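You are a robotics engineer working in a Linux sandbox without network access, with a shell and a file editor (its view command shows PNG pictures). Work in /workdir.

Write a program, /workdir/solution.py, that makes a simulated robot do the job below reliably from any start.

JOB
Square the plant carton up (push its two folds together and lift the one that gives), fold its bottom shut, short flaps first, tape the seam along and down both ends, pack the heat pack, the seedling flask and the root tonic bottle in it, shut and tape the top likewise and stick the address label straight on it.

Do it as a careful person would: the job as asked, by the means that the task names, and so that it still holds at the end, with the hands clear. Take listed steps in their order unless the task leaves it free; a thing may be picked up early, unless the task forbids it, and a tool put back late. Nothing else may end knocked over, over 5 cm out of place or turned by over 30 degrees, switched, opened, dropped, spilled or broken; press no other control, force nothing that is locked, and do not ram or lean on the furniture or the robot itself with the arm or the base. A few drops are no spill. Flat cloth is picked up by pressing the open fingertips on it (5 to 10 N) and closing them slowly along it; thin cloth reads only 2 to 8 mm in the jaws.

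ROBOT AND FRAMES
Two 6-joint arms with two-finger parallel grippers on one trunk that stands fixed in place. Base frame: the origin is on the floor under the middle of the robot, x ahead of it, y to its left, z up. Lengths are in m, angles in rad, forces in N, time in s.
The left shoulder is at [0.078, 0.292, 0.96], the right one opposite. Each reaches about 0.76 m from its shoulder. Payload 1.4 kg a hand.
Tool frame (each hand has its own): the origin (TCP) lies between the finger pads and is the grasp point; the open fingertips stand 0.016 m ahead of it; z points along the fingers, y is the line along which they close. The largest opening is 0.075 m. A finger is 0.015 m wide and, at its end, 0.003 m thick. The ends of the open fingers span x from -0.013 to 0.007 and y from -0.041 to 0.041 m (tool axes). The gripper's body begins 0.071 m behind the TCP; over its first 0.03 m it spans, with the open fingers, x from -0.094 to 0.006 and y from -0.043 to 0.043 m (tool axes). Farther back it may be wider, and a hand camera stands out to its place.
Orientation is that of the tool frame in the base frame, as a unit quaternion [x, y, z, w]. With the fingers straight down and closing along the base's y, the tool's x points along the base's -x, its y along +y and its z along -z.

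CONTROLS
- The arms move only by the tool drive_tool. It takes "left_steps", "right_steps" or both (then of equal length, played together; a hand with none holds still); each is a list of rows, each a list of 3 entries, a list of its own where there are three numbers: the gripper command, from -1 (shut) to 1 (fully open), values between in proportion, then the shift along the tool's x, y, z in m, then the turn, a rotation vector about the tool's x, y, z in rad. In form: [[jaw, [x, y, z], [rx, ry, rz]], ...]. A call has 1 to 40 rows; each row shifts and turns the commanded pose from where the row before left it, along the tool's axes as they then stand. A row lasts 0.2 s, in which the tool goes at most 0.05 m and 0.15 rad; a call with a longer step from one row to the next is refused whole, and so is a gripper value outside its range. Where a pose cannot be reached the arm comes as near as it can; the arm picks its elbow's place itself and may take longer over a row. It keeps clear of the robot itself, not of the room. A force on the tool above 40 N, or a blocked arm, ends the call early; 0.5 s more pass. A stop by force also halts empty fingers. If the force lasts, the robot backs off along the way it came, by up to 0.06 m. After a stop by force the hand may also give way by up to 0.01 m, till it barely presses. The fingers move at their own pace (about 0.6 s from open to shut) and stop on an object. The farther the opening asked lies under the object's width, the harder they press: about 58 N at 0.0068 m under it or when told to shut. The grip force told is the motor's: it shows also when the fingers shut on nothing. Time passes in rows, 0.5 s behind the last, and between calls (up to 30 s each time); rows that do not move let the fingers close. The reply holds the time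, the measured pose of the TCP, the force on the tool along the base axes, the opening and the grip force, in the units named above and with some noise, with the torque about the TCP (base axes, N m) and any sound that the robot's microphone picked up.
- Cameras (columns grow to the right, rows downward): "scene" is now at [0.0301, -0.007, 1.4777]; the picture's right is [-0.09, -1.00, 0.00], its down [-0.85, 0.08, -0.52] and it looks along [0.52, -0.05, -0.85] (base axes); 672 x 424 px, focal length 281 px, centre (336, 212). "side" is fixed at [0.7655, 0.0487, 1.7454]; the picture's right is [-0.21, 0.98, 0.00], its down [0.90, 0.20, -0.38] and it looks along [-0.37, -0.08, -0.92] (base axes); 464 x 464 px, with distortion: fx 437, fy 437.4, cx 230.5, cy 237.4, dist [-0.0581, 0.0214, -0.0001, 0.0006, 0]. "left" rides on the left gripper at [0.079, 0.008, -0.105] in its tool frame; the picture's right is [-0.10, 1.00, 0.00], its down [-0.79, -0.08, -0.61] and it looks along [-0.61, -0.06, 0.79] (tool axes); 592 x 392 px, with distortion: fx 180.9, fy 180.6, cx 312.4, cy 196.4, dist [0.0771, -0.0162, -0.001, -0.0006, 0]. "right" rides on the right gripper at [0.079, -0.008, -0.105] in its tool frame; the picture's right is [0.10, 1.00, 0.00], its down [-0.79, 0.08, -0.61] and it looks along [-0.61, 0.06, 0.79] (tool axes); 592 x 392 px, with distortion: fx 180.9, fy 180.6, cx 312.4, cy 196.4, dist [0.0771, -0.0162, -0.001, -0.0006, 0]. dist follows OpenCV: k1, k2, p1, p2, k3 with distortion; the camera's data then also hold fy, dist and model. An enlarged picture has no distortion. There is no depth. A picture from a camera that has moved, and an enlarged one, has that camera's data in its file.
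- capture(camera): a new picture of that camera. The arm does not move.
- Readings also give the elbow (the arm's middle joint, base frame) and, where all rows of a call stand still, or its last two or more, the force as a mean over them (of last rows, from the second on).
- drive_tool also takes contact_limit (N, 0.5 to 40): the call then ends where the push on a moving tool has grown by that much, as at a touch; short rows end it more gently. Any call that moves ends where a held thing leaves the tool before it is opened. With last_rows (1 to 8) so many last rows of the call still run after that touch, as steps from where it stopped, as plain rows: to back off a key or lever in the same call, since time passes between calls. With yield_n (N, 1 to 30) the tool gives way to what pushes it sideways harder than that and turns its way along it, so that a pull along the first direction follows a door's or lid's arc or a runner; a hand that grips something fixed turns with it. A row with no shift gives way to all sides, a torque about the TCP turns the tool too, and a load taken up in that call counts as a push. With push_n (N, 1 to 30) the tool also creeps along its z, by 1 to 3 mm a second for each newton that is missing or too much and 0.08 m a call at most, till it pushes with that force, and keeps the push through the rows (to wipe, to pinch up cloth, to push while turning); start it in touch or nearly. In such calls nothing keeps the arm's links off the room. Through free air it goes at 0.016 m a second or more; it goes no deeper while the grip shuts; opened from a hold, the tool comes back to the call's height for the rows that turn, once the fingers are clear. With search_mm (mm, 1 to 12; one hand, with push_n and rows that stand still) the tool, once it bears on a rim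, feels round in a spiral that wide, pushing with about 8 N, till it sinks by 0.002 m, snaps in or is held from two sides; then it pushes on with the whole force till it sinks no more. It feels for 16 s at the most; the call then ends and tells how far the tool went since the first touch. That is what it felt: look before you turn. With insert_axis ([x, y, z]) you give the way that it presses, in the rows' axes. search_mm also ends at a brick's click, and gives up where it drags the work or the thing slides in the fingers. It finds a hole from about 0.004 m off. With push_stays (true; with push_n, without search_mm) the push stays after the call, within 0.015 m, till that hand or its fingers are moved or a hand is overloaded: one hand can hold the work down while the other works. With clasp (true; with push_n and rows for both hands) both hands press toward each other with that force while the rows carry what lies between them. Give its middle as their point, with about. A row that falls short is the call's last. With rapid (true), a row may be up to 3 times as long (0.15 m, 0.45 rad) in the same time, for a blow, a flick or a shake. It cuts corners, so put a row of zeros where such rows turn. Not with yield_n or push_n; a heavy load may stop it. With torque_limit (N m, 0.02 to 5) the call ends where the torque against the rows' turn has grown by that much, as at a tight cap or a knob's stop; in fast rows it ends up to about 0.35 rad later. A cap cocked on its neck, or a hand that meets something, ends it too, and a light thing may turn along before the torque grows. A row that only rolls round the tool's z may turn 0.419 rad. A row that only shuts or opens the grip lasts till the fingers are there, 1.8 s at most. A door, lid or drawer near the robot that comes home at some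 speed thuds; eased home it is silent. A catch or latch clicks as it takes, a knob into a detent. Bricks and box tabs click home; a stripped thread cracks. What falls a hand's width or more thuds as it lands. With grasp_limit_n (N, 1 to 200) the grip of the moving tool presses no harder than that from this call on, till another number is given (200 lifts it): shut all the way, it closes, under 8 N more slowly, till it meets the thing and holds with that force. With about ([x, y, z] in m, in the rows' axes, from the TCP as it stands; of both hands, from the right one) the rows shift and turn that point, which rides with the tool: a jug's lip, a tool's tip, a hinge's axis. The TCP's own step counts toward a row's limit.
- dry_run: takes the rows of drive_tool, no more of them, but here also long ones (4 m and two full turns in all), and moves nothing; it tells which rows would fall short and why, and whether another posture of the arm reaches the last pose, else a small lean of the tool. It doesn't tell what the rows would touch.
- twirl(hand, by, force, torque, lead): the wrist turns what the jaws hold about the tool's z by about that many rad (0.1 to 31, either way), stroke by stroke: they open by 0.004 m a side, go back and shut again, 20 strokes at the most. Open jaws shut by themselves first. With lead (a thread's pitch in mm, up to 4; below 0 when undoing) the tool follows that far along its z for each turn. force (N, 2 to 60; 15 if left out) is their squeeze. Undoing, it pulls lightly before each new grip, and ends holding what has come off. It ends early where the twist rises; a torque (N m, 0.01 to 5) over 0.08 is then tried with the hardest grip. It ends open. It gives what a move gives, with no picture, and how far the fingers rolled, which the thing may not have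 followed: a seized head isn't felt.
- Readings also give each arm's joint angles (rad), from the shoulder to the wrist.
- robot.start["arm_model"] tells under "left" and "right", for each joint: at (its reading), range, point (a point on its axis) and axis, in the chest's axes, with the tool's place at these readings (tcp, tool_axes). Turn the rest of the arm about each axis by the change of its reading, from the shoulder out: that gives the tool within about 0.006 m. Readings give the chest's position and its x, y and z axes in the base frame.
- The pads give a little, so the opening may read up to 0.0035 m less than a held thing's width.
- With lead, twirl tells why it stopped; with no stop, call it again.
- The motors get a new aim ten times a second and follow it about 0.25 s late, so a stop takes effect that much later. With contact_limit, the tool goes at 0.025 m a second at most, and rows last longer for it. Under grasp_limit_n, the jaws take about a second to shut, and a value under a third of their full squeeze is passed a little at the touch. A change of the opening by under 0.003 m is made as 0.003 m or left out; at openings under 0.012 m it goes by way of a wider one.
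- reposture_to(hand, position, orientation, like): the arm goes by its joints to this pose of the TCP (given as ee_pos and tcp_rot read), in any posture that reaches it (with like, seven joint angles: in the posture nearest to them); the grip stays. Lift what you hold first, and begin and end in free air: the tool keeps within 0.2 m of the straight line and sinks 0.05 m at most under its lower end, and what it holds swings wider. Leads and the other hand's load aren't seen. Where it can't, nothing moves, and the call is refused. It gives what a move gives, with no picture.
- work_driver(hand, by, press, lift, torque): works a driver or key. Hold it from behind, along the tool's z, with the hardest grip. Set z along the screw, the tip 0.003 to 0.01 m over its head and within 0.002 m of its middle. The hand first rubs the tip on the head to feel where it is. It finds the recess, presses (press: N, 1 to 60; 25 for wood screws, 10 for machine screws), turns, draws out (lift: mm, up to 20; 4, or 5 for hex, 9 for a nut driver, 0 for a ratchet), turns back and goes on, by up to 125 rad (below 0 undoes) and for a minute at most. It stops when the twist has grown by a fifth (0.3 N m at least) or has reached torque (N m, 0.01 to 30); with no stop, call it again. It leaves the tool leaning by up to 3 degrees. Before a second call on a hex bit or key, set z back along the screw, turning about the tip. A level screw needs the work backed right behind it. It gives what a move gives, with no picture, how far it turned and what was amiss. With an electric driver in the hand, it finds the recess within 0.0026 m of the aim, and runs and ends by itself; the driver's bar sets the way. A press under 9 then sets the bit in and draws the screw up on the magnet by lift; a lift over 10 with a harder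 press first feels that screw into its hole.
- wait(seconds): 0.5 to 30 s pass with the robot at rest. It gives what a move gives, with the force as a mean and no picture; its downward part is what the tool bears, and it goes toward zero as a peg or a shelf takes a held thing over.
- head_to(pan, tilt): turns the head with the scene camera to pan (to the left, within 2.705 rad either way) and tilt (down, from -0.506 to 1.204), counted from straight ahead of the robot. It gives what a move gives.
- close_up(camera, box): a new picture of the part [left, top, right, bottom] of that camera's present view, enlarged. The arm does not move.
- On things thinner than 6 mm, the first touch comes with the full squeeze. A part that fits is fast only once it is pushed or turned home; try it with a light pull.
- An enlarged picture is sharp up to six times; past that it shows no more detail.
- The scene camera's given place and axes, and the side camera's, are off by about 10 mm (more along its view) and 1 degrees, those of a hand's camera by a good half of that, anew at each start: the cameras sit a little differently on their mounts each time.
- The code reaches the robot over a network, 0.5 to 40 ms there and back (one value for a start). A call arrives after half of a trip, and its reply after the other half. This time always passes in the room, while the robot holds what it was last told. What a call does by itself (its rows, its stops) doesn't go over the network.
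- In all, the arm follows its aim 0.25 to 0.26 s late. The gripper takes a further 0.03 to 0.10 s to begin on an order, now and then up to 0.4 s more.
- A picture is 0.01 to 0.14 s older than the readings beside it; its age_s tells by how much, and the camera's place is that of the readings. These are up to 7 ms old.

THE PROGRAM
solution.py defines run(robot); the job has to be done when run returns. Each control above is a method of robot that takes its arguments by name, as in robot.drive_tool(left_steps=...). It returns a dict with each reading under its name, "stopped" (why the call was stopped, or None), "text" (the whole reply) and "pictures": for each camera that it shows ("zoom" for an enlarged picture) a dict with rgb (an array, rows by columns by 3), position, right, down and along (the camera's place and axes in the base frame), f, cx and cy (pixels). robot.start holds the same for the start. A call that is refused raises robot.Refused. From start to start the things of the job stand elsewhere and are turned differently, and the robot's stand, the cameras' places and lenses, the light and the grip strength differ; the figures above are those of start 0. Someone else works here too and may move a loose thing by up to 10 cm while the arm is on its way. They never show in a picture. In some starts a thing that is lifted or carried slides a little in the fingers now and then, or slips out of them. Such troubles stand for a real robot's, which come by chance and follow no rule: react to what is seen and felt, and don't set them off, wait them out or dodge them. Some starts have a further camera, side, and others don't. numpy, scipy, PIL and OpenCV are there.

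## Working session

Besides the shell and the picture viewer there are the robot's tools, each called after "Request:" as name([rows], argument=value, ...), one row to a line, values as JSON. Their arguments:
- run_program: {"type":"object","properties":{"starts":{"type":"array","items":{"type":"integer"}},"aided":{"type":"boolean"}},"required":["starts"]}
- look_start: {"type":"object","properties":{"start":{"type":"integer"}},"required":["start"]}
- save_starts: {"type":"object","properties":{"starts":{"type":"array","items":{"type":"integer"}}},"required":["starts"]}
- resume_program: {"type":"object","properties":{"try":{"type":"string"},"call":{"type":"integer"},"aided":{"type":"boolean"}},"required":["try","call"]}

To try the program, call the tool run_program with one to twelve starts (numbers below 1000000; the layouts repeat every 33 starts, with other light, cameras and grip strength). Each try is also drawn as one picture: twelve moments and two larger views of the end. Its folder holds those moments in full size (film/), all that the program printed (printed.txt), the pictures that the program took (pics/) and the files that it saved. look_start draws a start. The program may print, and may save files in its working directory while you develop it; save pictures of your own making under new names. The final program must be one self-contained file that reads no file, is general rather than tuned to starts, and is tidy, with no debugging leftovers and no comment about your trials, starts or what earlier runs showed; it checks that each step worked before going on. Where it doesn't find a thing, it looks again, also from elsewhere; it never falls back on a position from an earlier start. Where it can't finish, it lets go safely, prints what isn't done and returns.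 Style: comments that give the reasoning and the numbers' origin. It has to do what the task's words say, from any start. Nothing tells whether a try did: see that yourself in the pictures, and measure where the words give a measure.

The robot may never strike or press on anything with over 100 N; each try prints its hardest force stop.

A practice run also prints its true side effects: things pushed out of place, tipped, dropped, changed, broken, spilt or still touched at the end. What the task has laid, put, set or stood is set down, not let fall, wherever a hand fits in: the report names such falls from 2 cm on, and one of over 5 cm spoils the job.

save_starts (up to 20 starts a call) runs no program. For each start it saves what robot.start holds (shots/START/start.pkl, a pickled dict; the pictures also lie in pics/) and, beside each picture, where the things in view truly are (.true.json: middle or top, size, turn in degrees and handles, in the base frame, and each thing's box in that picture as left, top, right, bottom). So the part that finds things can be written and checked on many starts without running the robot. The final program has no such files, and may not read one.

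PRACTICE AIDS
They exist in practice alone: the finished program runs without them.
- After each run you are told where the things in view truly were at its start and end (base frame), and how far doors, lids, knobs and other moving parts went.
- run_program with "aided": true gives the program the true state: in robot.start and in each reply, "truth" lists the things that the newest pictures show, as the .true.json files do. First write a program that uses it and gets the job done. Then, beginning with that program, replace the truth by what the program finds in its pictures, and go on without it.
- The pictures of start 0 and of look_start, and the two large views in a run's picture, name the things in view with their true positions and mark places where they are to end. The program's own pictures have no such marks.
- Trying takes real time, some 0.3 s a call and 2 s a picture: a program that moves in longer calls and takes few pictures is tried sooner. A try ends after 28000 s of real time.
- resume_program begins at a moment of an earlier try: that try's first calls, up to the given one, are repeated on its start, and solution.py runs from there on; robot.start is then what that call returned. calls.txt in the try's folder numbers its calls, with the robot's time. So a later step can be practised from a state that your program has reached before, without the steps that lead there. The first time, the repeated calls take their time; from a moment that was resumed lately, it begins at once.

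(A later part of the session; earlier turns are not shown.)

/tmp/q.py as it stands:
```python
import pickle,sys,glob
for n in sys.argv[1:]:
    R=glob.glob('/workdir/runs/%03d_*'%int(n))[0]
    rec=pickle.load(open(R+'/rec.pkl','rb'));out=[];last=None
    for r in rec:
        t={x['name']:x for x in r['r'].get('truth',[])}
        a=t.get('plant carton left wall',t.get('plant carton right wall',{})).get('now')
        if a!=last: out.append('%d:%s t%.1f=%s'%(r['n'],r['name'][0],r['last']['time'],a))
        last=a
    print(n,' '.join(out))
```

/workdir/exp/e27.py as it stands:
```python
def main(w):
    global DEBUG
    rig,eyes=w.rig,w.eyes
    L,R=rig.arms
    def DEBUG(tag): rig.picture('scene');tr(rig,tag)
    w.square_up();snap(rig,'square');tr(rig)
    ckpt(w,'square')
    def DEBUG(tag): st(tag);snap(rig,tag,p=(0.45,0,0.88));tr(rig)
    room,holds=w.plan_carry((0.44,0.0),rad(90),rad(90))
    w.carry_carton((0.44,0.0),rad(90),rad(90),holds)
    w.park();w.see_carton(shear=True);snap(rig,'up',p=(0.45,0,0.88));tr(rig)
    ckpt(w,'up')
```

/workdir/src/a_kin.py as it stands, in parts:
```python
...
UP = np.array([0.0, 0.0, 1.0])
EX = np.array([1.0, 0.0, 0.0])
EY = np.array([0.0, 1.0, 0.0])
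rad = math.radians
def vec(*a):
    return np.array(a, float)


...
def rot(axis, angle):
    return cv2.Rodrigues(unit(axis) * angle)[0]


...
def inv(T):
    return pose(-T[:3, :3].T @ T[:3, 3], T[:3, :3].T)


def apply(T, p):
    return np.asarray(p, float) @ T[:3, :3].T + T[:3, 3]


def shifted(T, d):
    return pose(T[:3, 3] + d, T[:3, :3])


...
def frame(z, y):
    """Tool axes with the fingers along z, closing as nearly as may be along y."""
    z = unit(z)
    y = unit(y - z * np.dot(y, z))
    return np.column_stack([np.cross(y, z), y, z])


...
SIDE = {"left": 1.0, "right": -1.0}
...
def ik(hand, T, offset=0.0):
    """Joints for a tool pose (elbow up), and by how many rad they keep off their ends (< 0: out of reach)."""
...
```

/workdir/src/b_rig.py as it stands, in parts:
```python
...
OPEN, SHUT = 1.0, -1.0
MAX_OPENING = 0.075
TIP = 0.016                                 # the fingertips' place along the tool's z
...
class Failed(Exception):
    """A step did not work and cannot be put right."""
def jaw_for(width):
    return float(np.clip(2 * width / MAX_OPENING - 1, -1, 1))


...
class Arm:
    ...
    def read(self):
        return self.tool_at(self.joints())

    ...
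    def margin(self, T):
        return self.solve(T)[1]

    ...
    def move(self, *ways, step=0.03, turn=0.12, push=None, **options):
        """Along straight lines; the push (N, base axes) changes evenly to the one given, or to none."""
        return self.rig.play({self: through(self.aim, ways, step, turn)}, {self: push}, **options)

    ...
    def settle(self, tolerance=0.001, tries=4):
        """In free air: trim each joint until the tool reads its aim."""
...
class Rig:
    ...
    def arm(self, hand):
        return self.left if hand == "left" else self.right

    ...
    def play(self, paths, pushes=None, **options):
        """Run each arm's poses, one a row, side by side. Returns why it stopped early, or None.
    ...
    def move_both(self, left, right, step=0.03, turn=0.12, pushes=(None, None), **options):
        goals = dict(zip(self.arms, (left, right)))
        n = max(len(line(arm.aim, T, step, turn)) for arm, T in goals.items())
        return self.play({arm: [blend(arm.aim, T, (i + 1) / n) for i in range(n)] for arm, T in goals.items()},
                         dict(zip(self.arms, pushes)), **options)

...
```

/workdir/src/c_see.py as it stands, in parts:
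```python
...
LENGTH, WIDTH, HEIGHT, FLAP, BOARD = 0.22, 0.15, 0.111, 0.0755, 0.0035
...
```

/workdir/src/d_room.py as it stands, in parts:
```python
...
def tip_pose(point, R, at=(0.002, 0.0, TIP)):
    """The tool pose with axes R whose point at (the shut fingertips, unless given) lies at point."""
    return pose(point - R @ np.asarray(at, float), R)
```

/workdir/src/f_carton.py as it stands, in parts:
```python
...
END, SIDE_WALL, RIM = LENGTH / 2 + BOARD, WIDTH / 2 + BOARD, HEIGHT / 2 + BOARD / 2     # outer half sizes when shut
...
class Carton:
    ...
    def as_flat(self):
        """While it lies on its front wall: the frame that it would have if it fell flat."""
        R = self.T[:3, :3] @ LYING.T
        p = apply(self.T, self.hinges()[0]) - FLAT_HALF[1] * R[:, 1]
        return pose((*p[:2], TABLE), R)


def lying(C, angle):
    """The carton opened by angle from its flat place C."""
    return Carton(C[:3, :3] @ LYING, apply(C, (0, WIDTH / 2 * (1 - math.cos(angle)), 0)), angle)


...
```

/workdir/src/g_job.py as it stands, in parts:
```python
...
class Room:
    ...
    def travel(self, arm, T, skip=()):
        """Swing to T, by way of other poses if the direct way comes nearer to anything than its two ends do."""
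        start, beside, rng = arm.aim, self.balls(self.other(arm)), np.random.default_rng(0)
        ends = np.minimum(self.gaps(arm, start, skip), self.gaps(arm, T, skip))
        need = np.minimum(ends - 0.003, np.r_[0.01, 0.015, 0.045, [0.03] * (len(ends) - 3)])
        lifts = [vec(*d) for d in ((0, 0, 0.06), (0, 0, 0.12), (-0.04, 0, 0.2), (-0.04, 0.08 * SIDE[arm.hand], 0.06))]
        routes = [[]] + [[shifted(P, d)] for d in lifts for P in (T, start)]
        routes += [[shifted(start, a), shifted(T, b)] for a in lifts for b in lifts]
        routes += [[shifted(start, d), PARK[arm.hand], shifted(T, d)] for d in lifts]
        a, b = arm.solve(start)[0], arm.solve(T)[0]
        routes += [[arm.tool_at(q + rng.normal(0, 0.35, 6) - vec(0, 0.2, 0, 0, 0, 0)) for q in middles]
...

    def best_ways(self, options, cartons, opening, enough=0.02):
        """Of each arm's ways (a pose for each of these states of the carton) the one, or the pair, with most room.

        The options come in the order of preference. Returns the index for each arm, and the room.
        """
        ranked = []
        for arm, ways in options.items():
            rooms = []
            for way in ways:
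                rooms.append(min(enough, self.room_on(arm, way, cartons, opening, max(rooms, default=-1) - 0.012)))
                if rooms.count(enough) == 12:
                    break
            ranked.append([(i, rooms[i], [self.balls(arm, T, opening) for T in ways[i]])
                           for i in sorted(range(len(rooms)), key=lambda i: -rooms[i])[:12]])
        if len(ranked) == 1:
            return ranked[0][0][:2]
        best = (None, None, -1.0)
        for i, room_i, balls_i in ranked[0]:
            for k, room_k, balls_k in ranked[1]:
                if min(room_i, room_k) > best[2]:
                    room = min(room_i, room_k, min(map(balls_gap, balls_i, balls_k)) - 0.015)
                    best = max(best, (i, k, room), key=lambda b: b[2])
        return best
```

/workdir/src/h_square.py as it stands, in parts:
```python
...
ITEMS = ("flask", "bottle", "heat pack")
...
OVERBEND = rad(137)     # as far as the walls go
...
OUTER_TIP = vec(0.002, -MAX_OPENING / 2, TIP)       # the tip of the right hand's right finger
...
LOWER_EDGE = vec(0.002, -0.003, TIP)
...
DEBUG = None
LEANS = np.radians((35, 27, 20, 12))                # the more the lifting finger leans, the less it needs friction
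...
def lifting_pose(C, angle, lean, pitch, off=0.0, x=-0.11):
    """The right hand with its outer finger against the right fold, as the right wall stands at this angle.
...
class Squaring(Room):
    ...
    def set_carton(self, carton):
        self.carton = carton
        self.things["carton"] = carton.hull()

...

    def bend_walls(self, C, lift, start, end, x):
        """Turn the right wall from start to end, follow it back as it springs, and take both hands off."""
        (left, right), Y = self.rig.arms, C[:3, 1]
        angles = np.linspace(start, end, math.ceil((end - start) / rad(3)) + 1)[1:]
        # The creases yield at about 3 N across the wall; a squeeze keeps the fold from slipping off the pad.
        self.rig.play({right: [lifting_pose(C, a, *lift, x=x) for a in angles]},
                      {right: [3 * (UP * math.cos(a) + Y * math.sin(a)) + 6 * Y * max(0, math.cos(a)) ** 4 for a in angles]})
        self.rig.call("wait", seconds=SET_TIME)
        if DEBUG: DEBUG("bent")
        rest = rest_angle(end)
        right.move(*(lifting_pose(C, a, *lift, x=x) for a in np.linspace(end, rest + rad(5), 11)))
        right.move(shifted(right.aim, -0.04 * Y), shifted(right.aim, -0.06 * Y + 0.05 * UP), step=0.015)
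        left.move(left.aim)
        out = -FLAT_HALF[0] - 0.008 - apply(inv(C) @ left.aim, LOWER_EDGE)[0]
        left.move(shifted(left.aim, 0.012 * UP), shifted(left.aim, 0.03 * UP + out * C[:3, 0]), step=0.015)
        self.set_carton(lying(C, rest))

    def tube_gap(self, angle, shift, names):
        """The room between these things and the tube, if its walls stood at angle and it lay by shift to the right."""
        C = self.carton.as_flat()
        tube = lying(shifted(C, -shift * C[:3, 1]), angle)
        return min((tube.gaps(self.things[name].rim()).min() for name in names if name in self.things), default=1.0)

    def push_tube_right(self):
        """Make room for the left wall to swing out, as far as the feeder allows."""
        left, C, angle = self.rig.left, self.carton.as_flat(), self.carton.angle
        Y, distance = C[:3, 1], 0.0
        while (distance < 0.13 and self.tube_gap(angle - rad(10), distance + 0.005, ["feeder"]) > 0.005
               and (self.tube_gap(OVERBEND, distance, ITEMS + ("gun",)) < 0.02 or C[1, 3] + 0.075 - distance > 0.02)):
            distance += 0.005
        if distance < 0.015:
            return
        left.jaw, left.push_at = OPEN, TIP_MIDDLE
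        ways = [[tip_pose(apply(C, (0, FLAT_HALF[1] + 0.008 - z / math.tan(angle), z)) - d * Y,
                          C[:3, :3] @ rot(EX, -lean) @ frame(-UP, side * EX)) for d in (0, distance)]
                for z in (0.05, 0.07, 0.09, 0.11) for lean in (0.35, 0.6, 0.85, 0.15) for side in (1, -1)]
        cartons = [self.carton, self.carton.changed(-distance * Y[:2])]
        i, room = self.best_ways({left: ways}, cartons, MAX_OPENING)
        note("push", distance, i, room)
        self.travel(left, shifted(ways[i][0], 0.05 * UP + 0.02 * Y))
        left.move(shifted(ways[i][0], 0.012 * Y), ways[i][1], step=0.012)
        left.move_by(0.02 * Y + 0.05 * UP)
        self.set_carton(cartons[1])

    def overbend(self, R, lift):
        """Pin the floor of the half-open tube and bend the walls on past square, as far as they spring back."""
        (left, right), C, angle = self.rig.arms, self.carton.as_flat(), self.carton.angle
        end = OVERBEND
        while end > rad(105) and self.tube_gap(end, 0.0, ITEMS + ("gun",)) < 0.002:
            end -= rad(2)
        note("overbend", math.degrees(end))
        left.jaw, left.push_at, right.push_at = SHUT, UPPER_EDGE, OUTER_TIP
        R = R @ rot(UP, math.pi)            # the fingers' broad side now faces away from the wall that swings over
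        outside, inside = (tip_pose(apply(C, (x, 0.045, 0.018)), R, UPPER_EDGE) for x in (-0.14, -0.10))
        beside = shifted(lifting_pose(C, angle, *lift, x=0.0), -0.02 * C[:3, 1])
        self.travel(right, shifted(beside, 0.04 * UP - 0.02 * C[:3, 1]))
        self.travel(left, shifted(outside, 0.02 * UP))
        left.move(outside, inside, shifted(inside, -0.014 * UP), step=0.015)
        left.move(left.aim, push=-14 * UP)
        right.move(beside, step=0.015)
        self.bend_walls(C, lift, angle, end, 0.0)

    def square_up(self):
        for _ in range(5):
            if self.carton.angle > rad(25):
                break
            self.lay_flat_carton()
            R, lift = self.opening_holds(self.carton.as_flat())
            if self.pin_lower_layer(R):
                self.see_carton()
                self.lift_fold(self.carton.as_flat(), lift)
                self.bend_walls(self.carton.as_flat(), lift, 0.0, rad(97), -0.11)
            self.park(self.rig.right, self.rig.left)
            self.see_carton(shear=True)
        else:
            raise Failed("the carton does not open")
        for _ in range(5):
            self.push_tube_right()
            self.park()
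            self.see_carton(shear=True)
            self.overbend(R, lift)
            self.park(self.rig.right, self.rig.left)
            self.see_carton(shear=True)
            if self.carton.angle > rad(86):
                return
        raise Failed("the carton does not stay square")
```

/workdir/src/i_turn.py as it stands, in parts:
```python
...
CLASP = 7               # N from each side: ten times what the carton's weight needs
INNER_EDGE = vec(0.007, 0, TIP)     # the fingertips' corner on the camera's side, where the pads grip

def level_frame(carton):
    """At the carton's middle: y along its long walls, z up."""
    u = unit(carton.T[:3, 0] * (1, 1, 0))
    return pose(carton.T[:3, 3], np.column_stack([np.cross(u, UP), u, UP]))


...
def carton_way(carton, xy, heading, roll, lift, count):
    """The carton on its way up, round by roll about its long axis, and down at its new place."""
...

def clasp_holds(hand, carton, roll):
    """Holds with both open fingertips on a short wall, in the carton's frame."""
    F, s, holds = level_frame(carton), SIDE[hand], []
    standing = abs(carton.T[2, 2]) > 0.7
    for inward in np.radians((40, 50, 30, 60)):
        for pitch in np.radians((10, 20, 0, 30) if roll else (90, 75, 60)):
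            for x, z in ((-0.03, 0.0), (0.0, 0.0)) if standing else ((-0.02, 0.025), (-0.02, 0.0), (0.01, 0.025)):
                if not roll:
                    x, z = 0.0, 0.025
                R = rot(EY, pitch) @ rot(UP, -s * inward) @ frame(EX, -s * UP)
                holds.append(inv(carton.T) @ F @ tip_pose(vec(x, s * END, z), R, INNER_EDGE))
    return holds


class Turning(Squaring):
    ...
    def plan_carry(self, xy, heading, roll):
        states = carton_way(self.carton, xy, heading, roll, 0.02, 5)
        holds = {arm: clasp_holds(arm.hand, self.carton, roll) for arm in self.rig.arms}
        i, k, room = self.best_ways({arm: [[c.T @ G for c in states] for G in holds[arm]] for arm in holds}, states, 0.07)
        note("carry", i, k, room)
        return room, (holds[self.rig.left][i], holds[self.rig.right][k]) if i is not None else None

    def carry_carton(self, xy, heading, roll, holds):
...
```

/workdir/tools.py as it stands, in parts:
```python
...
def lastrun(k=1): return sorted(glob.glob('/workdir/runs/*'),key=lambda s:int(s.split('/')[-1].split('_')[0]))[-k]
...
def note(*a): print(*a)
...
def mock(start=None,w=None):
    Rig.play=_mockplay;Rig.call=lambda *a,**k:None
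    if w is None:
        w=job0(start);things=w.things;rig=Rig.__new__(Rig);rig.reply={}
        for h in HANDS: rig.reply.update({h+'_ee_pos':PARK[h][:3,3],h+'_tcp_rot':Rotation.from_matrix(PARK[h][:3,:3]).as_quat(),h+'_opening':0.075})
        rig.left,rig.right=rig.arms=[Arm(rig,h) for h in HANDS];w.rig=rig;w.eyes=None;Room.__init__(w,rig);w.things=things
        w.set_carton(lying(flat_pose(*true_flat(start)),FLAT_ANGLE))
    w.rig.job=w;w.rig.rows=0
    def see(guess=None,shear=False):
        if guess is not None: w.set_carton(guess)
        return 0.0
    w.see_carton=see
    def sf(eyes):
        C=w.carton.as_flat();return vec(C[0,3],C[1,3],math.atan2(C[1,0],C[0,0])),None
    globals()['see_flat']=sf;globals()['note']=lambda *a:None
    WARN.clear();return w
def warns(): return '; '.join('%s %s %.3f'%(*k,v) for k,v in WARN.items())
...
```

```bash
cd /workdir; R=$(./last); head -12 $R/log.txt | cut -c1-230; python3 /tmp/q.py 40; ls $R/film; python3 - <<'E'
exec(open('/workdir/tools.py').read())
rec=pickle.load(open(lastrun()+'/rec.pkl','rb'))
for r in rec[-16:]:
    if r['name']=='drive_tool':
        T=r['aim']['left'];print(r['n'],list(r['args']),len(list(r['args'].values())[0]),T[:3,3],ik('left',T)[0].round(2),round(ik('left',T)[1],2),r['last']['left_contact_force'])
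E
```

```text
[62] flat [ 0.5065 -0.0173  0.0483] [ 0.5065 -0.0173  0.0483]
[65] carton False [ 0.5059 -0.0166  0.7461] 2.0 fill 0.966 off 0.0006
[83] entered [-0.1155 -0.0027  0.0091] slid [0.0022 0.0016 0.0006]
[84] pinned [-0.123  -0.0038 -0.0004]
[87] carton False [ 0.5115 -0.0141  0.7461] 2.0 fill 0.964 off 0.0103
   T bent [0.503, 0.058, 0.742] -89.0 0 {'Kb': -1.3, 'Kt': 0.0, 'bw': 83.6, 'Fb': -0.0, 'Ft': 0.0, 'Lb': 0.4, 'Lt': 0.0, 'lw': 96.4, 'Rb': 5.4}
[103] carton False [0.5116 0.0091 0.7981] 46.73813336728423 fill 0.958 off 0.0015
[103] push 0.030000000000000002 0 0.02
[108] carton False [ 0.5153 -0.0143  0.7891] 37.427569196408356 fill 0.960 off 0.0185
[108] overbend 104.99999999999996
   T bent [0.535, 0.067, 0.742] -94.0 0 {'Kb': 1.2, 'Kt': -0.0, 'bw': 159.1, 'Fb': 0.4, 'Ft': 0.1, 'Lb': 0.2, 'Lt': 0.0, 'lw': 20.9, 'Rb': -0.5}
Traceback (most recent call last):
40 63:d t100.7=2.0 86:d t129.3=2.7 93:d t137.8=3.4 94:d t145.1=96.2 95:w t151.7=96.4 97:d t154.5=51.9 98:d t156.4=46.9 102:d t168.5=None 104:d t174.1=46.5 105:d t176.5=38.3 107:d t182.7=None 109:d t186.6=38.3 111:d t196.8=17.6 112:d t198.6=20.8 113:d t199.8=20.9 120:d t218.8=21.1
00_93s.png
01_101s.png
02_106s.png
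03_119s.png
04_126s.png
05_145s.png
06_152s.png
07_174s.png
08_187s.png
09_213s.png
10_213s.png
11_224s.png
107 ['left_steps'] 23 [0.2538 0.5443 1.0068] [ 0.9  0.1  1.6  1.2  0.  -0. ] 0.34 [-0.2, -0.9, -1.8]
109 ['right_steps'] 15 [0.2538 0.5443 1.0068] [ 0.9  0.1  1.6  1.2  0.  -0. ] 0.34 [2.8, 1.1, 0.7]
110 ['left_steps'] 40 [0.3621 0.0095 0.789 ] [-1.06  0.64  2.31 -0.26  0.94 -2.59] -0.53 [-0.7, 3.8, 1.8]
111 ['left_steps'] 4 [0.3621 0.0095 0.789 ] [-1.06  0.64  2.31 -0.26  0.94 -2.59] -0.53 [0.7, -1.0, 2.8]
112 ['left_steps'] 6 [0.4021 0.011  0.755 ] [-0.95  0.81  2.23 -0.47  0.89 -2.44] -0.38 [-12.4, 5.0, 14.4]
113 ['left_steps'] 3 [0.4021 0.011  0.755 ] [-0.95  0.81  2.23 -0.47  0.89 -2.44] -0.38 [-10.7, 5.2, 25.1]
114 ['right_steps'] 3 [0.4021 0.011  0.755 ] [-0.95  0.81  2.23 -0.47  0.89 -2.44] -0.38 [-10.3, 5.3, 24.2]
115 ['right_steps'] 24 [0.4021 0.011  0.755 ] [-0.95  0.81  2.23 -0.47  0.89 -2.44] -0.38 [-11.9, 5.6, 24.5]
118 ['right_steps'] 11 [0.4021 0.011  0.755 ] [-0.95  0.81  2.23 -0.47  0.89 -2.44] -0.38 [-11.2, 5.8, 23.3]
119 ['right_steps'] 7 [0.4021 0.011  0.755 ] [-0.95  0.81  2.23 -0.47  0.89 -2.44] -0.38 [-10.7, 5.3, 23.7]
120 ['left_steps'] 3 [0.4021 0.011  0.755 ] [-0.95  0.81  2.23 -0.47  0.89 -2.44] -0.38 [-6.3, 2.5, 6.1]
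121 ['left_steps'] 5 [0.36   0.0094 0.785 ] [-1.06  0.65  2.31 -0.27  0.94 -2.6 ] -0.54 [2.5, -0.9, -4.2]
122 ['right_steps'] 16 [0.36   0.0094 0.785 ] [-1.06  0.65  2.31 -0.27  0.94 -2.6 ] -0.54 [0.8, -0.4, -3.0]
```

View /workdir/runs/040_start17/film.png

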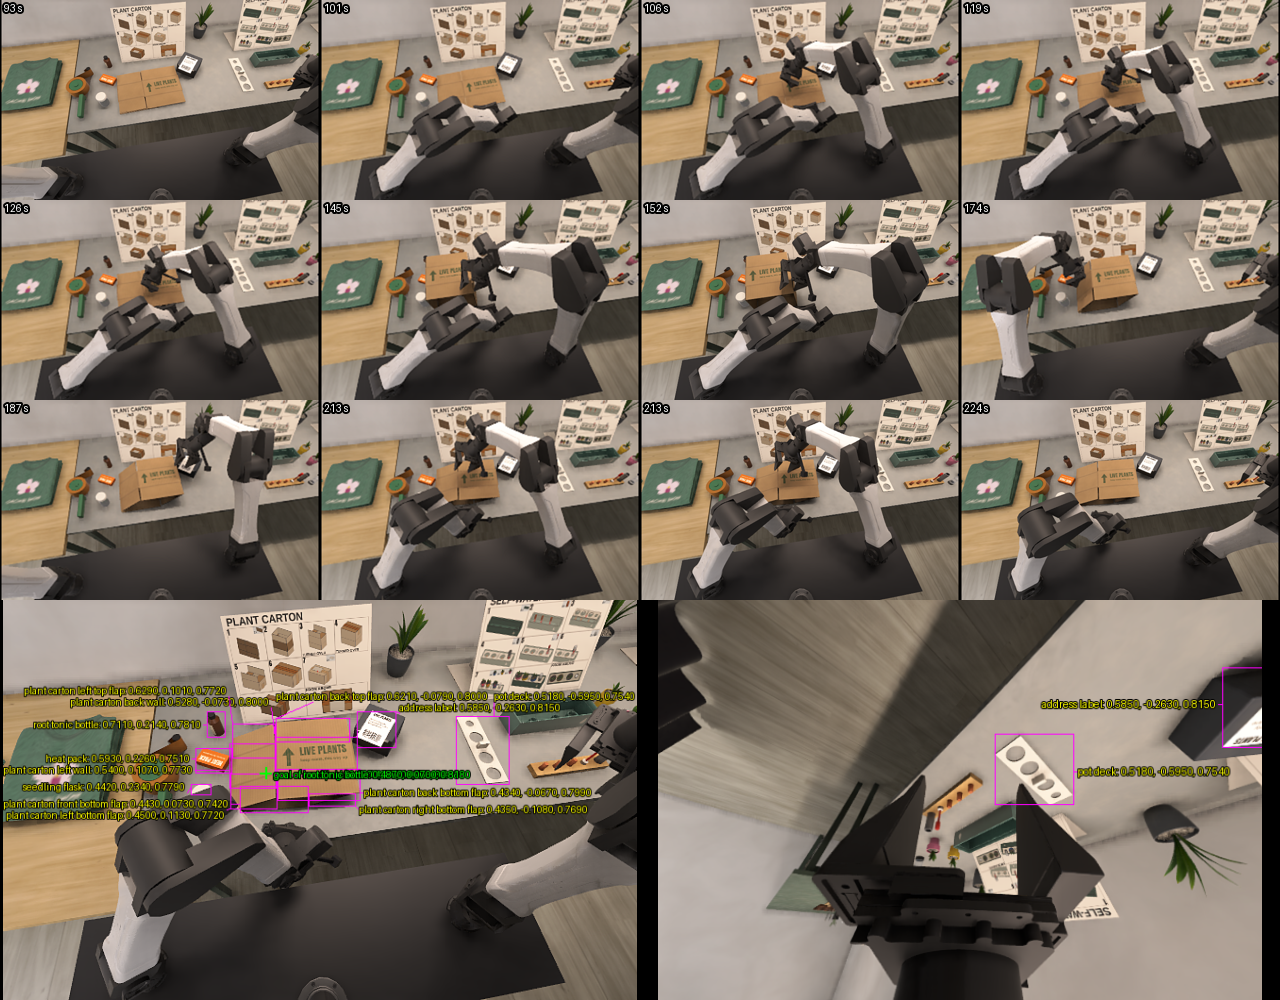

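```bash
cd /workdir; python3 - <<'E'
p='src/h_square.py';s=open(p).read()
i=s.index('    def overbend');j=s.index('    def square_up')
s=s[:i]+'''    def overbend(self):
        """Pin the floor of the half-open tube and bend the walls on past square, as far as they spring back."""
        (left, right), C, angle = self.rig.arms, self.carton.as_flat(), self.carton.angle
        X, Y, end = C[:3, 0], C[:3, 1], OVERBEND
        while end > rad(110) and self.tube_gap(end, 0.0, ITEMS + ("gun",)) < 0.002:
            end -= rad(2)
        angles = np.linspace(angle, end, 4)
        pins = [tip_pose(apply(C, (x, y, BOARD)), rot(UP, heading) @ rot(EY, pitch) @ frame(EX, UP), LOWER_EDGE)
                for x in (-0.10, -0.11) for y in (0.07, 0.09, 0.11) for pitch in np.radians((34, 42, 50)) for heading in (0, -0.3, 0.3)]
        lifts = [(lean, pitch, 0.0, x) for x in (-0.01, -0.04, -0.08) for lean in LEANS[:2] for pitch in (0.2, 0.5)]
        i, k, room = self.best_ways({left: [[T] * 4 for T in pins], right: [[lifting_pose(C, a, *lift) for a in angles] for lift in lifts]},
                                    [lying(C, a) for a in angles], {left: 0.0, right: MAX_OPENING}, 0.012)
        note("overbend", math.degrees(end), i, k, room)
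        left.jaw, right.jaw, left.push_at, right.push_at = SHUT, OPEN, LOWER_EDGE, OUTER_TIP
        beside = shifted(lifting_pose(C, angle, *lifts[k]), -0.02 * Y)
        self.travel(right, shifted(beside, 0.04 * UP - 0.02 * Y))
        self.travel(left, shifted(pins[i], 0.035 * UP - 0.04 * X))
        left.move(shifted(pins[i], 0.014 * UP - 0.03 * X), shifted(pins[i], 0.014 * UP), pins[i], step=0.015)
        left.move(left.aim, push=-14 * UP)
        right.move(beside, step=0.015)
        self.bend_walls(C, lifts[k], angle, end)

'''+s[j:]
s=s.replace("def bend_walls(self, C, lift, start, end, x):","def bend_walls(self, C, lift, start, end):").replace("*lift, x=x)","*lift)").replace("rad(97), -0.11)","rad(97))").replace("self.overbend(R, lift)","self.overbend()")
s=s.replace("cartons, MAX_OPENING)","cartons, {left: MAX_OPENING})")
open(p,'w').write(s)
p='src/g_job.py';s=open(p).read()
s=s.replace('''        start, beside, rng = arm.aim''','''        if arm.margin(T) < -0.02:
            raise Failed("the %s arm cannot reach where it has to go" % arm.hand)
        start, beside, rng = arm.aim''')
s=s.replace("def best_ways(self, options, cartons, opening, enough","def best_ways(self, options, cartons, openings, enough").replace("            rooms = []\n","            rooms, opening = [], openings[arm]\n")
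open(p,'w').write(s)
p='src/i_turn.py';s=open(p).read()
s=s.replace("states, 0.07)","states, dict.fromkeys(holds, 0.07))")
open(p,'w').write(s)
p='tools.py';s=open(p).read()
s=s.replace("globals()['note']=lambda *a:None","globals()['note']=lambda *a:NOTES.append(' '.join(str(np.round(x,3)) if isinstance(x,(float,np.ndarray)) else str(x) for x in a));NOTES.clear()").replace("WARN={}","WARN={};NOTES=[]")
open(p,'w').write(s)
E
cat > exp/m1.py <<'E'
exec(open('/workdir/tools.py').read())
import time
for s in map(int,sys.argv[1:]) if sys.argv[1:] else range(33):
    w=mock(s);t=time.time();e=''
    try:
        w.square_up();c=w.carton.T[:2,3]
        room,holds=w.plan_carry((0.44,c[1]),rad(90),rad(90));w.carry_carton((0.44,c[1]),rad(90),rad(90),holds)
    except Exception as x: e='FAILED %s %s'%(x,[f.name+':%d'%f.lineno for f in traceback.extract_tb(x.__traceback__)][2:])
    print(s,'%.0fs'%(time.time()-t),[n for n in NOTES if n.split()[0] in('push','overbend','carry')],warns(),e)
E
python3 exp/m1.py 17 0 1 2
```

```text
17 6s ['push 0.03 0 0.02', 'overbend 131.0 1 0 0.003', 'carry 47 15 -0.004'] overbend:251 left own 0.016; overbend:252 left own 0.015; bend_walls:205 left own 0.014; carry_carton:58 left flask -0.014; go:62 left flask -0.012 
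0 6s ['push 0.085 0 0.02', 'overbend 137.0 0 0 0.003', 'carry 23 17 0.0'] carry_carton:58 left bottle -0.008; carry_carton:58 right feeder -0.011; go:62 left bottle -0.003; go:62 right feeder 0.001 
1 6s ['push 0.06 0 0.02', 'overbend 135.0 0 0 0.003', 'carry 11 27 -0.004'] carry_carton:58 left flask -0.007; carry_carton:58 left bottle -0.004; carry_carton:58 right feeder -0.001; carry_carton:58 right label -0.003; go:62 left flask 0.001; go:62 left bottle -0.010; go:62 right feeder -0.001; go:62 right label -0.003; go:62 left margin -0.016; go:62 right margin -0.010 
2 7s ['push 0.085 0 0.02', 'overbend 117.0 0 0 0.003', 'push 0.06 3 0.02', 'overbend 137.0 0 0 0.003', 'carry 14 44 -0.017'] slide_flat:100 right own 0.016; slide_flat:101 right own 0.016; bend_walls:205 left own 0.019; carry_carton:58 right feeder -0.030; carry_carton:58 right label -0.005; go:62 right feeder -0.025; go:62 right label -0.016; go:62 right margin 0.028 
```

```bash
cd /workdir; python3 - <<'E'
p='src/i_turn.py';s=open(p).read()
i=s.index('def clasp_holds')
s=s[:i]+'''def clasp_way(hand, cartons, pitch, x, z, inward, camera_in):
    """The hand's poses with both fingertips on a short wall of each of these cartons.

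    The hand may swivel about the line between its fingertips, so how far it points inward changes on the way.
    """
    s, first = SIDE[hand], inv(cartons[0].T) @ level_frame(cartons[0])
    angles = np.linspace(*inward, len(cartons) - 2)
    return [c.T @ first @ tip_pose(vec(x, s * END, z), rot(EY, pitch) @ rot(UP, -s * a) @ frame(EX, -s * camera_in * UP),
                                   TIP_CORNER[camera_in])
            for c, a in zip(cartons, np.r_[angles[0], angles, angles[-1]])]


def clasp_holds(carton, roll):
    """The two fingertips stand along the wall's length where they can: that keeps the soft tube from shearing."""
    if not roll:
        spots, pitches = ((0, 0.02), (0, -0.02)), (90, 75, 60)
    elif abs(carton.T[2, 2]) > 0.7:
        spots, pitches = ((-0.03, 0.015), (0.0, 0.015), (0.03, 0.015)), (10, 0, 20)
    else:
        spots, pitches = ((0.0, 0.04), (-0.025, 0.04), (0.025, 0.04), (-0.01, 0.015)), (10, 20, 0, 30)
    return [(rad(pitch), x, z, np.radians((a, b)), camera_in)
            for camera_in, angles in ((1, (45, 60, 30)), (-1, (60, 72))) for a in angles for b in angles
            for pitch in pitches for x, z in spots]


class Turning(Squaring):
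    """The carton is carried and turned between both hands, as it is too wide for one and too light to grip hard."""

    def plan_carry(self, xy, heading, roll):
        states, holds = carton_way(self.carton, xy, heading, roll, 0.02, 4), clasp_holds(self.carton, roll)
        i, k, room = self.best_ways({arm: [clasp_way(arm.hand, states, *hold) for hold in holds] for arm in self.rig.arms},
                                    states, dict.fromkeys(self.rig.arms, CLASP_OPENING), 0.015)
        note("carry", i, k, room)
        return room, (holds[i], holds[k])

    def carry_carton(self, xy, heading, roll, holds):
        arms, way = self.rig.arms, carton_way(self.carton, xy, heading, roll, 0.02, 25)
        paths = {arm: clasp_way(arm.hand, way, *hold) for arm, hold in zip(arms, holds)}

        def go(steps, force, away=0.0):
            return self.rig.play({arm: [shifted(paths[arm][i], away * SIDE[arm.hand] * way[i].T[:3, 0]) for i in steps] for arm in arms},
                                 {arm: [-force * SIDE[arm.hand] * way[i].T[:3, 0] for i in steps] for arm in arms})

        for arm, hold in zip(arms, holds):
            arm.jaw, arm.push_at = jaw_for(CLASP_OPENING), TIP_CORNER[hold[-1]]
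            self.travel(arm, shifted(paths[arm][0], 0.015 * SIDE[arm.hand] * way[0].T[:3, 0] + 0.02 * UP))
        go([0, 0], 0, 0.008)
        for arm in arms:
            arm.settle(0.002)
        go([0, 0], 0)
        go([0, 0], CLASP)
        if DEBUG: DEBUG("clasped")
        go(range(14), CLASP)
        if DEBUG: DEBUG("mid")
        go(range(14, len(way) - 1), CLASP)
        if DEBUG: DEBUG("turned")
        self.rig.move_both(*(shifted(paths[arm][-1], -0.002 * UP) for arm in arms), step=0.005, pushes=[arm.push for arm in arms])
        go([-1, -1], 0)
        go([-1, -1], 0, 0.02)
        self.set_carton(way[-1])
'''
s=s.replace('''INNER_EDGE = vec(0.007, 0, TIP)     # the fingertips' corner on the camera's side, where the pads grip''','''CLASP_OPENING = 0.05
TIP_CORNER = {1: vec(0.007, 0, TIP), -1: vec(-0.003, 0, TIP)}       # on the camera's side and on the other; the pads grip there''')
open(p,'w').write(s)
E
python3 exp/m1.py 17 0 1 2 3 4 5 6
```

```text
17 7s ['push 0.03 0 0.02', 'overbend 131.0 1 0 0.003', 'carry 150 0 0.013'] overbend:251 left own 0.016; overbend:252 left own 0.015; bend_walls:205 left own 0.014 
0 8s ['push 0.085 0 0.02', 'overbend 137.0 0 0 0.003', 'carry 6 2 0.013']  
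1 8s ['push 0.06 0 0.02', 'overbend 135.0 0 0 0.003', 'carry 150 148 0.014']  
2 8s ['push 0.085 0 0.02', 'overbend 117.0 0 0 0.003', 'push 0.06 3 0.02', 'overbend 137.0 0 0 0.003', 'carry 0 54 -0.001'] slide_flat:100 right own 0.016; slide_flat:101 right own 0.016; bend_walls:205 left own 0.019; go:71 right feeder -0.001; carry_carton:87 right feeder 0.001 
3 1s []  FAILED the hands find no room at the flat carton ['opening_holds:139']
4 5s ['push 0.07 0 0.02', 'overbend 137.0 0 0 0.003', 'carry 180 0 0.011']  
5 7s ['push 0.09 0 0.02', 'overbend 137.0 0 0 0.003', 'carry 49 101 0.014']  
6 7s ['push 0.13 0 0.02', 'overbend 137.0 0 0 0.003', 'carry 0 148 0.015']  
```

```bash
cd /workdir; sed -i 's/(0.44,0.0)/(0.45,0.0)/g' exp/e27.py; ./mk exp/e27.py 30 laid
```

```text
resume try runs/030_start17 call 60
```

Request:
resume_program(try="runs/030_start17", call=60, aided=true)

```text
start 17: the program ran to its end; ended at 321 s after 108 calls; force stops 0; side effects: none; picture: runs/041_start17/film.png
truly, at the start (base frame, m): plant carton middle [0.467, 0.049, 0.742], turned -86.0 degrees; heat pack middle [0.593, 0.217, 0.751], turned 60.0 degrees; plant carton inside top [0.418, 0.046, 0.818], turned -86.0 degrees; seedling flask middle [0.442, 0.234, 0.779], turned 173.0 degrees; root tonic bottle middle [0.711, 0.214, 0.781], turned 143.0 degrees; address label middle [0.585, -0.263, 0.815], turned -128.0 degrees; plant carton back bottom flap middle [0.383, -0.106, 0.751], turned to 0.0 degrees (shut 90.0, open 0.0); plant carton front bottom flap middle [0.374, 0.044, 0.742], turned to 0.0 degrees (shut 90.0, open 0.0); plant carton left bottom flap middle [0.375, 0.079, 0.748], turned to 0.0 degrees (shut 90.0, open 0.0); plant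 carton back wall middle [0.477, -0.1, 0.751], turned to 178.0 degrees (shut 90.0, open 0.0); plant carton left wall middle [0.465, 0.085, 0.748], turned to 2.0 degrees (shut 90.0, open 0.0); plant carton back top flap middle [0.57, -0.094, 0.751], turned to 0.0 degrees (shut 90.0, open 0.0); plant carton front top flap middle [0.561, 0.055, 0.742], turned to 0.0 degrees (shut 90.0, open 0.0); plant carton left top flap middle [0.555, 0.09, 0.748], turned to 0.0 degrees (shut 90.0, open 0.0); green tape gun middle [0.517, 0.37, 0.769], turned 1.0 degrees
truly, at the end (base frame, m): plant carton middle [0.507, 0.012, 0.742], turned -106.0 degrees; heat pack middle [0.593, 0.226, 0.751], turned 62.0 degrees; seedling flask middle [0.442, 0.234, 0.779], turned 173.0 degrees; root tonic bottle middle [0.711, 0.214, 0.781], turned 143.0 degrees; address label middle [0.585, -0.263, 0.815], turned -128.0 degrees; pot deck middle [0.518, -0.595, 0.754], turned -2.0 degrees; parts block middle [0.408, -0.82, 0.748], turned -90.0 degrees; green tape gun middle [0.517, 0.37, 0.769], turned 1.0 degrees; level float middle [0.408, -0.863, 0.789], turned -90.0 degrees
truly, parts that move: plant carton back bottom flap turns from 90 (shut) to 0 (open) degrees: 0 at the start, -6.6 to 0.5 on the way, -0.5 at the end; plant carton front bottom flap turns from 90 (shut) to 0 (open) degrees: 0 at the start, -0.1 to 0.2 on the way, 0.2 at the end; plant carton left bottom flap turns from 90 (shut) to 0 (open) degrees: 0 at the start, 0 to 0.4 on the way, 0.3 at the end; plant carton back wall turns from 90 (shut) to 0 (open) degrees: 178 at the start, 45 to 178 on the way, 113.1 at the end; plant carton left wall turns from 90 (shut) to 0 (open) degrees: 2 at the start, 2 to 135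 on the way, 66.9 at the end; plant carton back top flap turns from 90 (shut) to 0 (open) degrees: 0 at the start, 0 to 0.1 on the way, 0.1 at the end; plant carton front top flap turns from 90 (shut) to 0 (open) degrees: 0 at the start, 0 to 0.2 on the way, 0.2 at the end; plant carton left top flap turns from 90 (shut) to 0 (open) degrees: 0 at the start, 0 to 0 on the way, 0 at the end
EXC ,0,0.88));tr(rig)
             ~~~~~~~~~~~~^^^^^^^^^^^^
  File "solution.py", line 1120, in see_carton
    raise Failed("the carton is not to be seen")
<run_path>.Failed: the carton is not to be seen
```

```bash
cd /workdir; R=$(./last); tail -n +8 $R/log.txt | cut -c1-170 ; ./mont 2 600 $R/s_*.png
```

```text
[105] push 0.030000000000000002 0 0.02
[110] carton False [ 0.5152 -0.0185  0.7902] 38.50186506227865 fill 0.960 off 0.0142
[110] overbend 116.99999999999997 0 0 0.0034999999999999476
   T bent [0.505, 0.038, 0.742] -89.0 0 {'Kb': -1.2, 'Kt': 0.0, 'bw': 60.8, 'Fb': -0.0, 'Ft': 0.2, 'Lb': 0.3, 'lw': 119.2, 'Rb': 1.2, 'Rt': -0.0, 'rw': 119.2}
[125] carton False [0.5149 0.0155 0.8144] 70.85820711392016 fill 0.956 off 0.0032
[125] push 0.05499999999999999 9 0.02
[130] carton False [ 0.5168 -0.0345  0.8071] 57.96665672347663 fill 0.959 off 0.0215
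[130] overbend 137.0 0 0 0.0034999999999999476
   T bent [0.506, 0.004, 0.742] -88.0 0 {'Kb': -1.2, 'Kt': 0.0, 'bw': 45.0, 'Fb': -0.0, 'Ft': 0.2, 'Lb': 0.3, 'lw': 135.0, 'Rb': 1.2, 'Rt': -0.0, 'rw': 135.0}
[145] carton False [0.5146 0.0084 0.8185] 91.4271037869318 fill 0.949 off 0.0057
   T  [0.506, 0.004, 0.742] -88.0 0 {}
CKPT square 148
[148] carry 6 1 0.015
[153] clasped l tip [0.537  0.1197 0.859 ] m-a [ 2. -3.  0.] a0.7 F [-2.6  5.6  1.2] op 0.0496
[153] clasped r tip [ 0.4919 -0.101   0.8582] m-a [-2.  5. -0.] a1.0 F [-1.5 -6.4  2.2] op 0.0500
   T  [0.527, -0.001, 0.742] -100.0 0 {'Kb': -1.1, 'Kt': 0.0, 'bw': 87.8, 'Fb': 0.0, 'Lb': 0.3, 'Lt': 0.0, 'lw': 92.2, 'Rb': 1.2, 'Rt': -0.0, 'rw': 92.2}
[156] mid l tip [0.516  0.0971 0.9311] m-a [ -9. -21.   7.] a4.2 F [-8.1  0.7  0.3] op 0.0496
[156] mid r tip [ 0.4828 -0.0904  0.965 ] m-a [-11.  18.   6.] a4.4 F [-5.1  0.5 -1. ] op 0.0500
   T  [0.507, 0.012, 0.742] -106.0 0 {'Kb': -0.9, 'Kt': 0.1, 'bw': 99.6, 'Fb': -0.0, 'Lb': 0.3, 'Lt': 0.0, 'lw': 80.4, 'Rb': 1.2, 'Rt': -0.0, 'rw': 80.4}
[159] turned l tip [0.4895 0.0907 0.8862] m-a [ -0. -22.  19.] a4.7 F [-2.9 -0.9  3.4] op 0.0496
[159] turned r tip [ 0.4835 -0.0916  0.9254] m-a [-6. 22.  9.] a3.4 F [-10.1   1.   -1.3] op 0.0500
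   T  [0.507, 0.012, 0.742] -106.0 0 {'Kb': -0.5, 'Kt': 0.1, 'bw': 107.2, 'Fb': 0.1, 'Lb': 0.3, 'Lt': 0.0, 'lw': 72.8, 'Rb': 1.2, 'Rt': -0.0, 'rw': 72.8}
[167] carton False [ 0.45   -0.0463  0.871 ] 57.407734701039146 fill 0.879 off 0.0721
[168] carton True [ 0.45   -0.0466  0.871 ] 57.76583332299592 fill 0.881 off 0.0721
Traceback (most recent call last):
  File "solution.py", line 1523, in run
    try: main(w)
         ~~~~^^^
  File "solution.py", line 1555, in main
    w.park();w.see_carton(shear=True);snap(rig,'up',p=(0.45,0,0.88));tr(rig)
             ~~~~~~~~~~~~^^^^^^^^^^^^
  File "solution.py", line 1120, in see_carton
    raise Failed("the carton is not to be seen")
<run_path>.Failed: the carton is not to be seen
```

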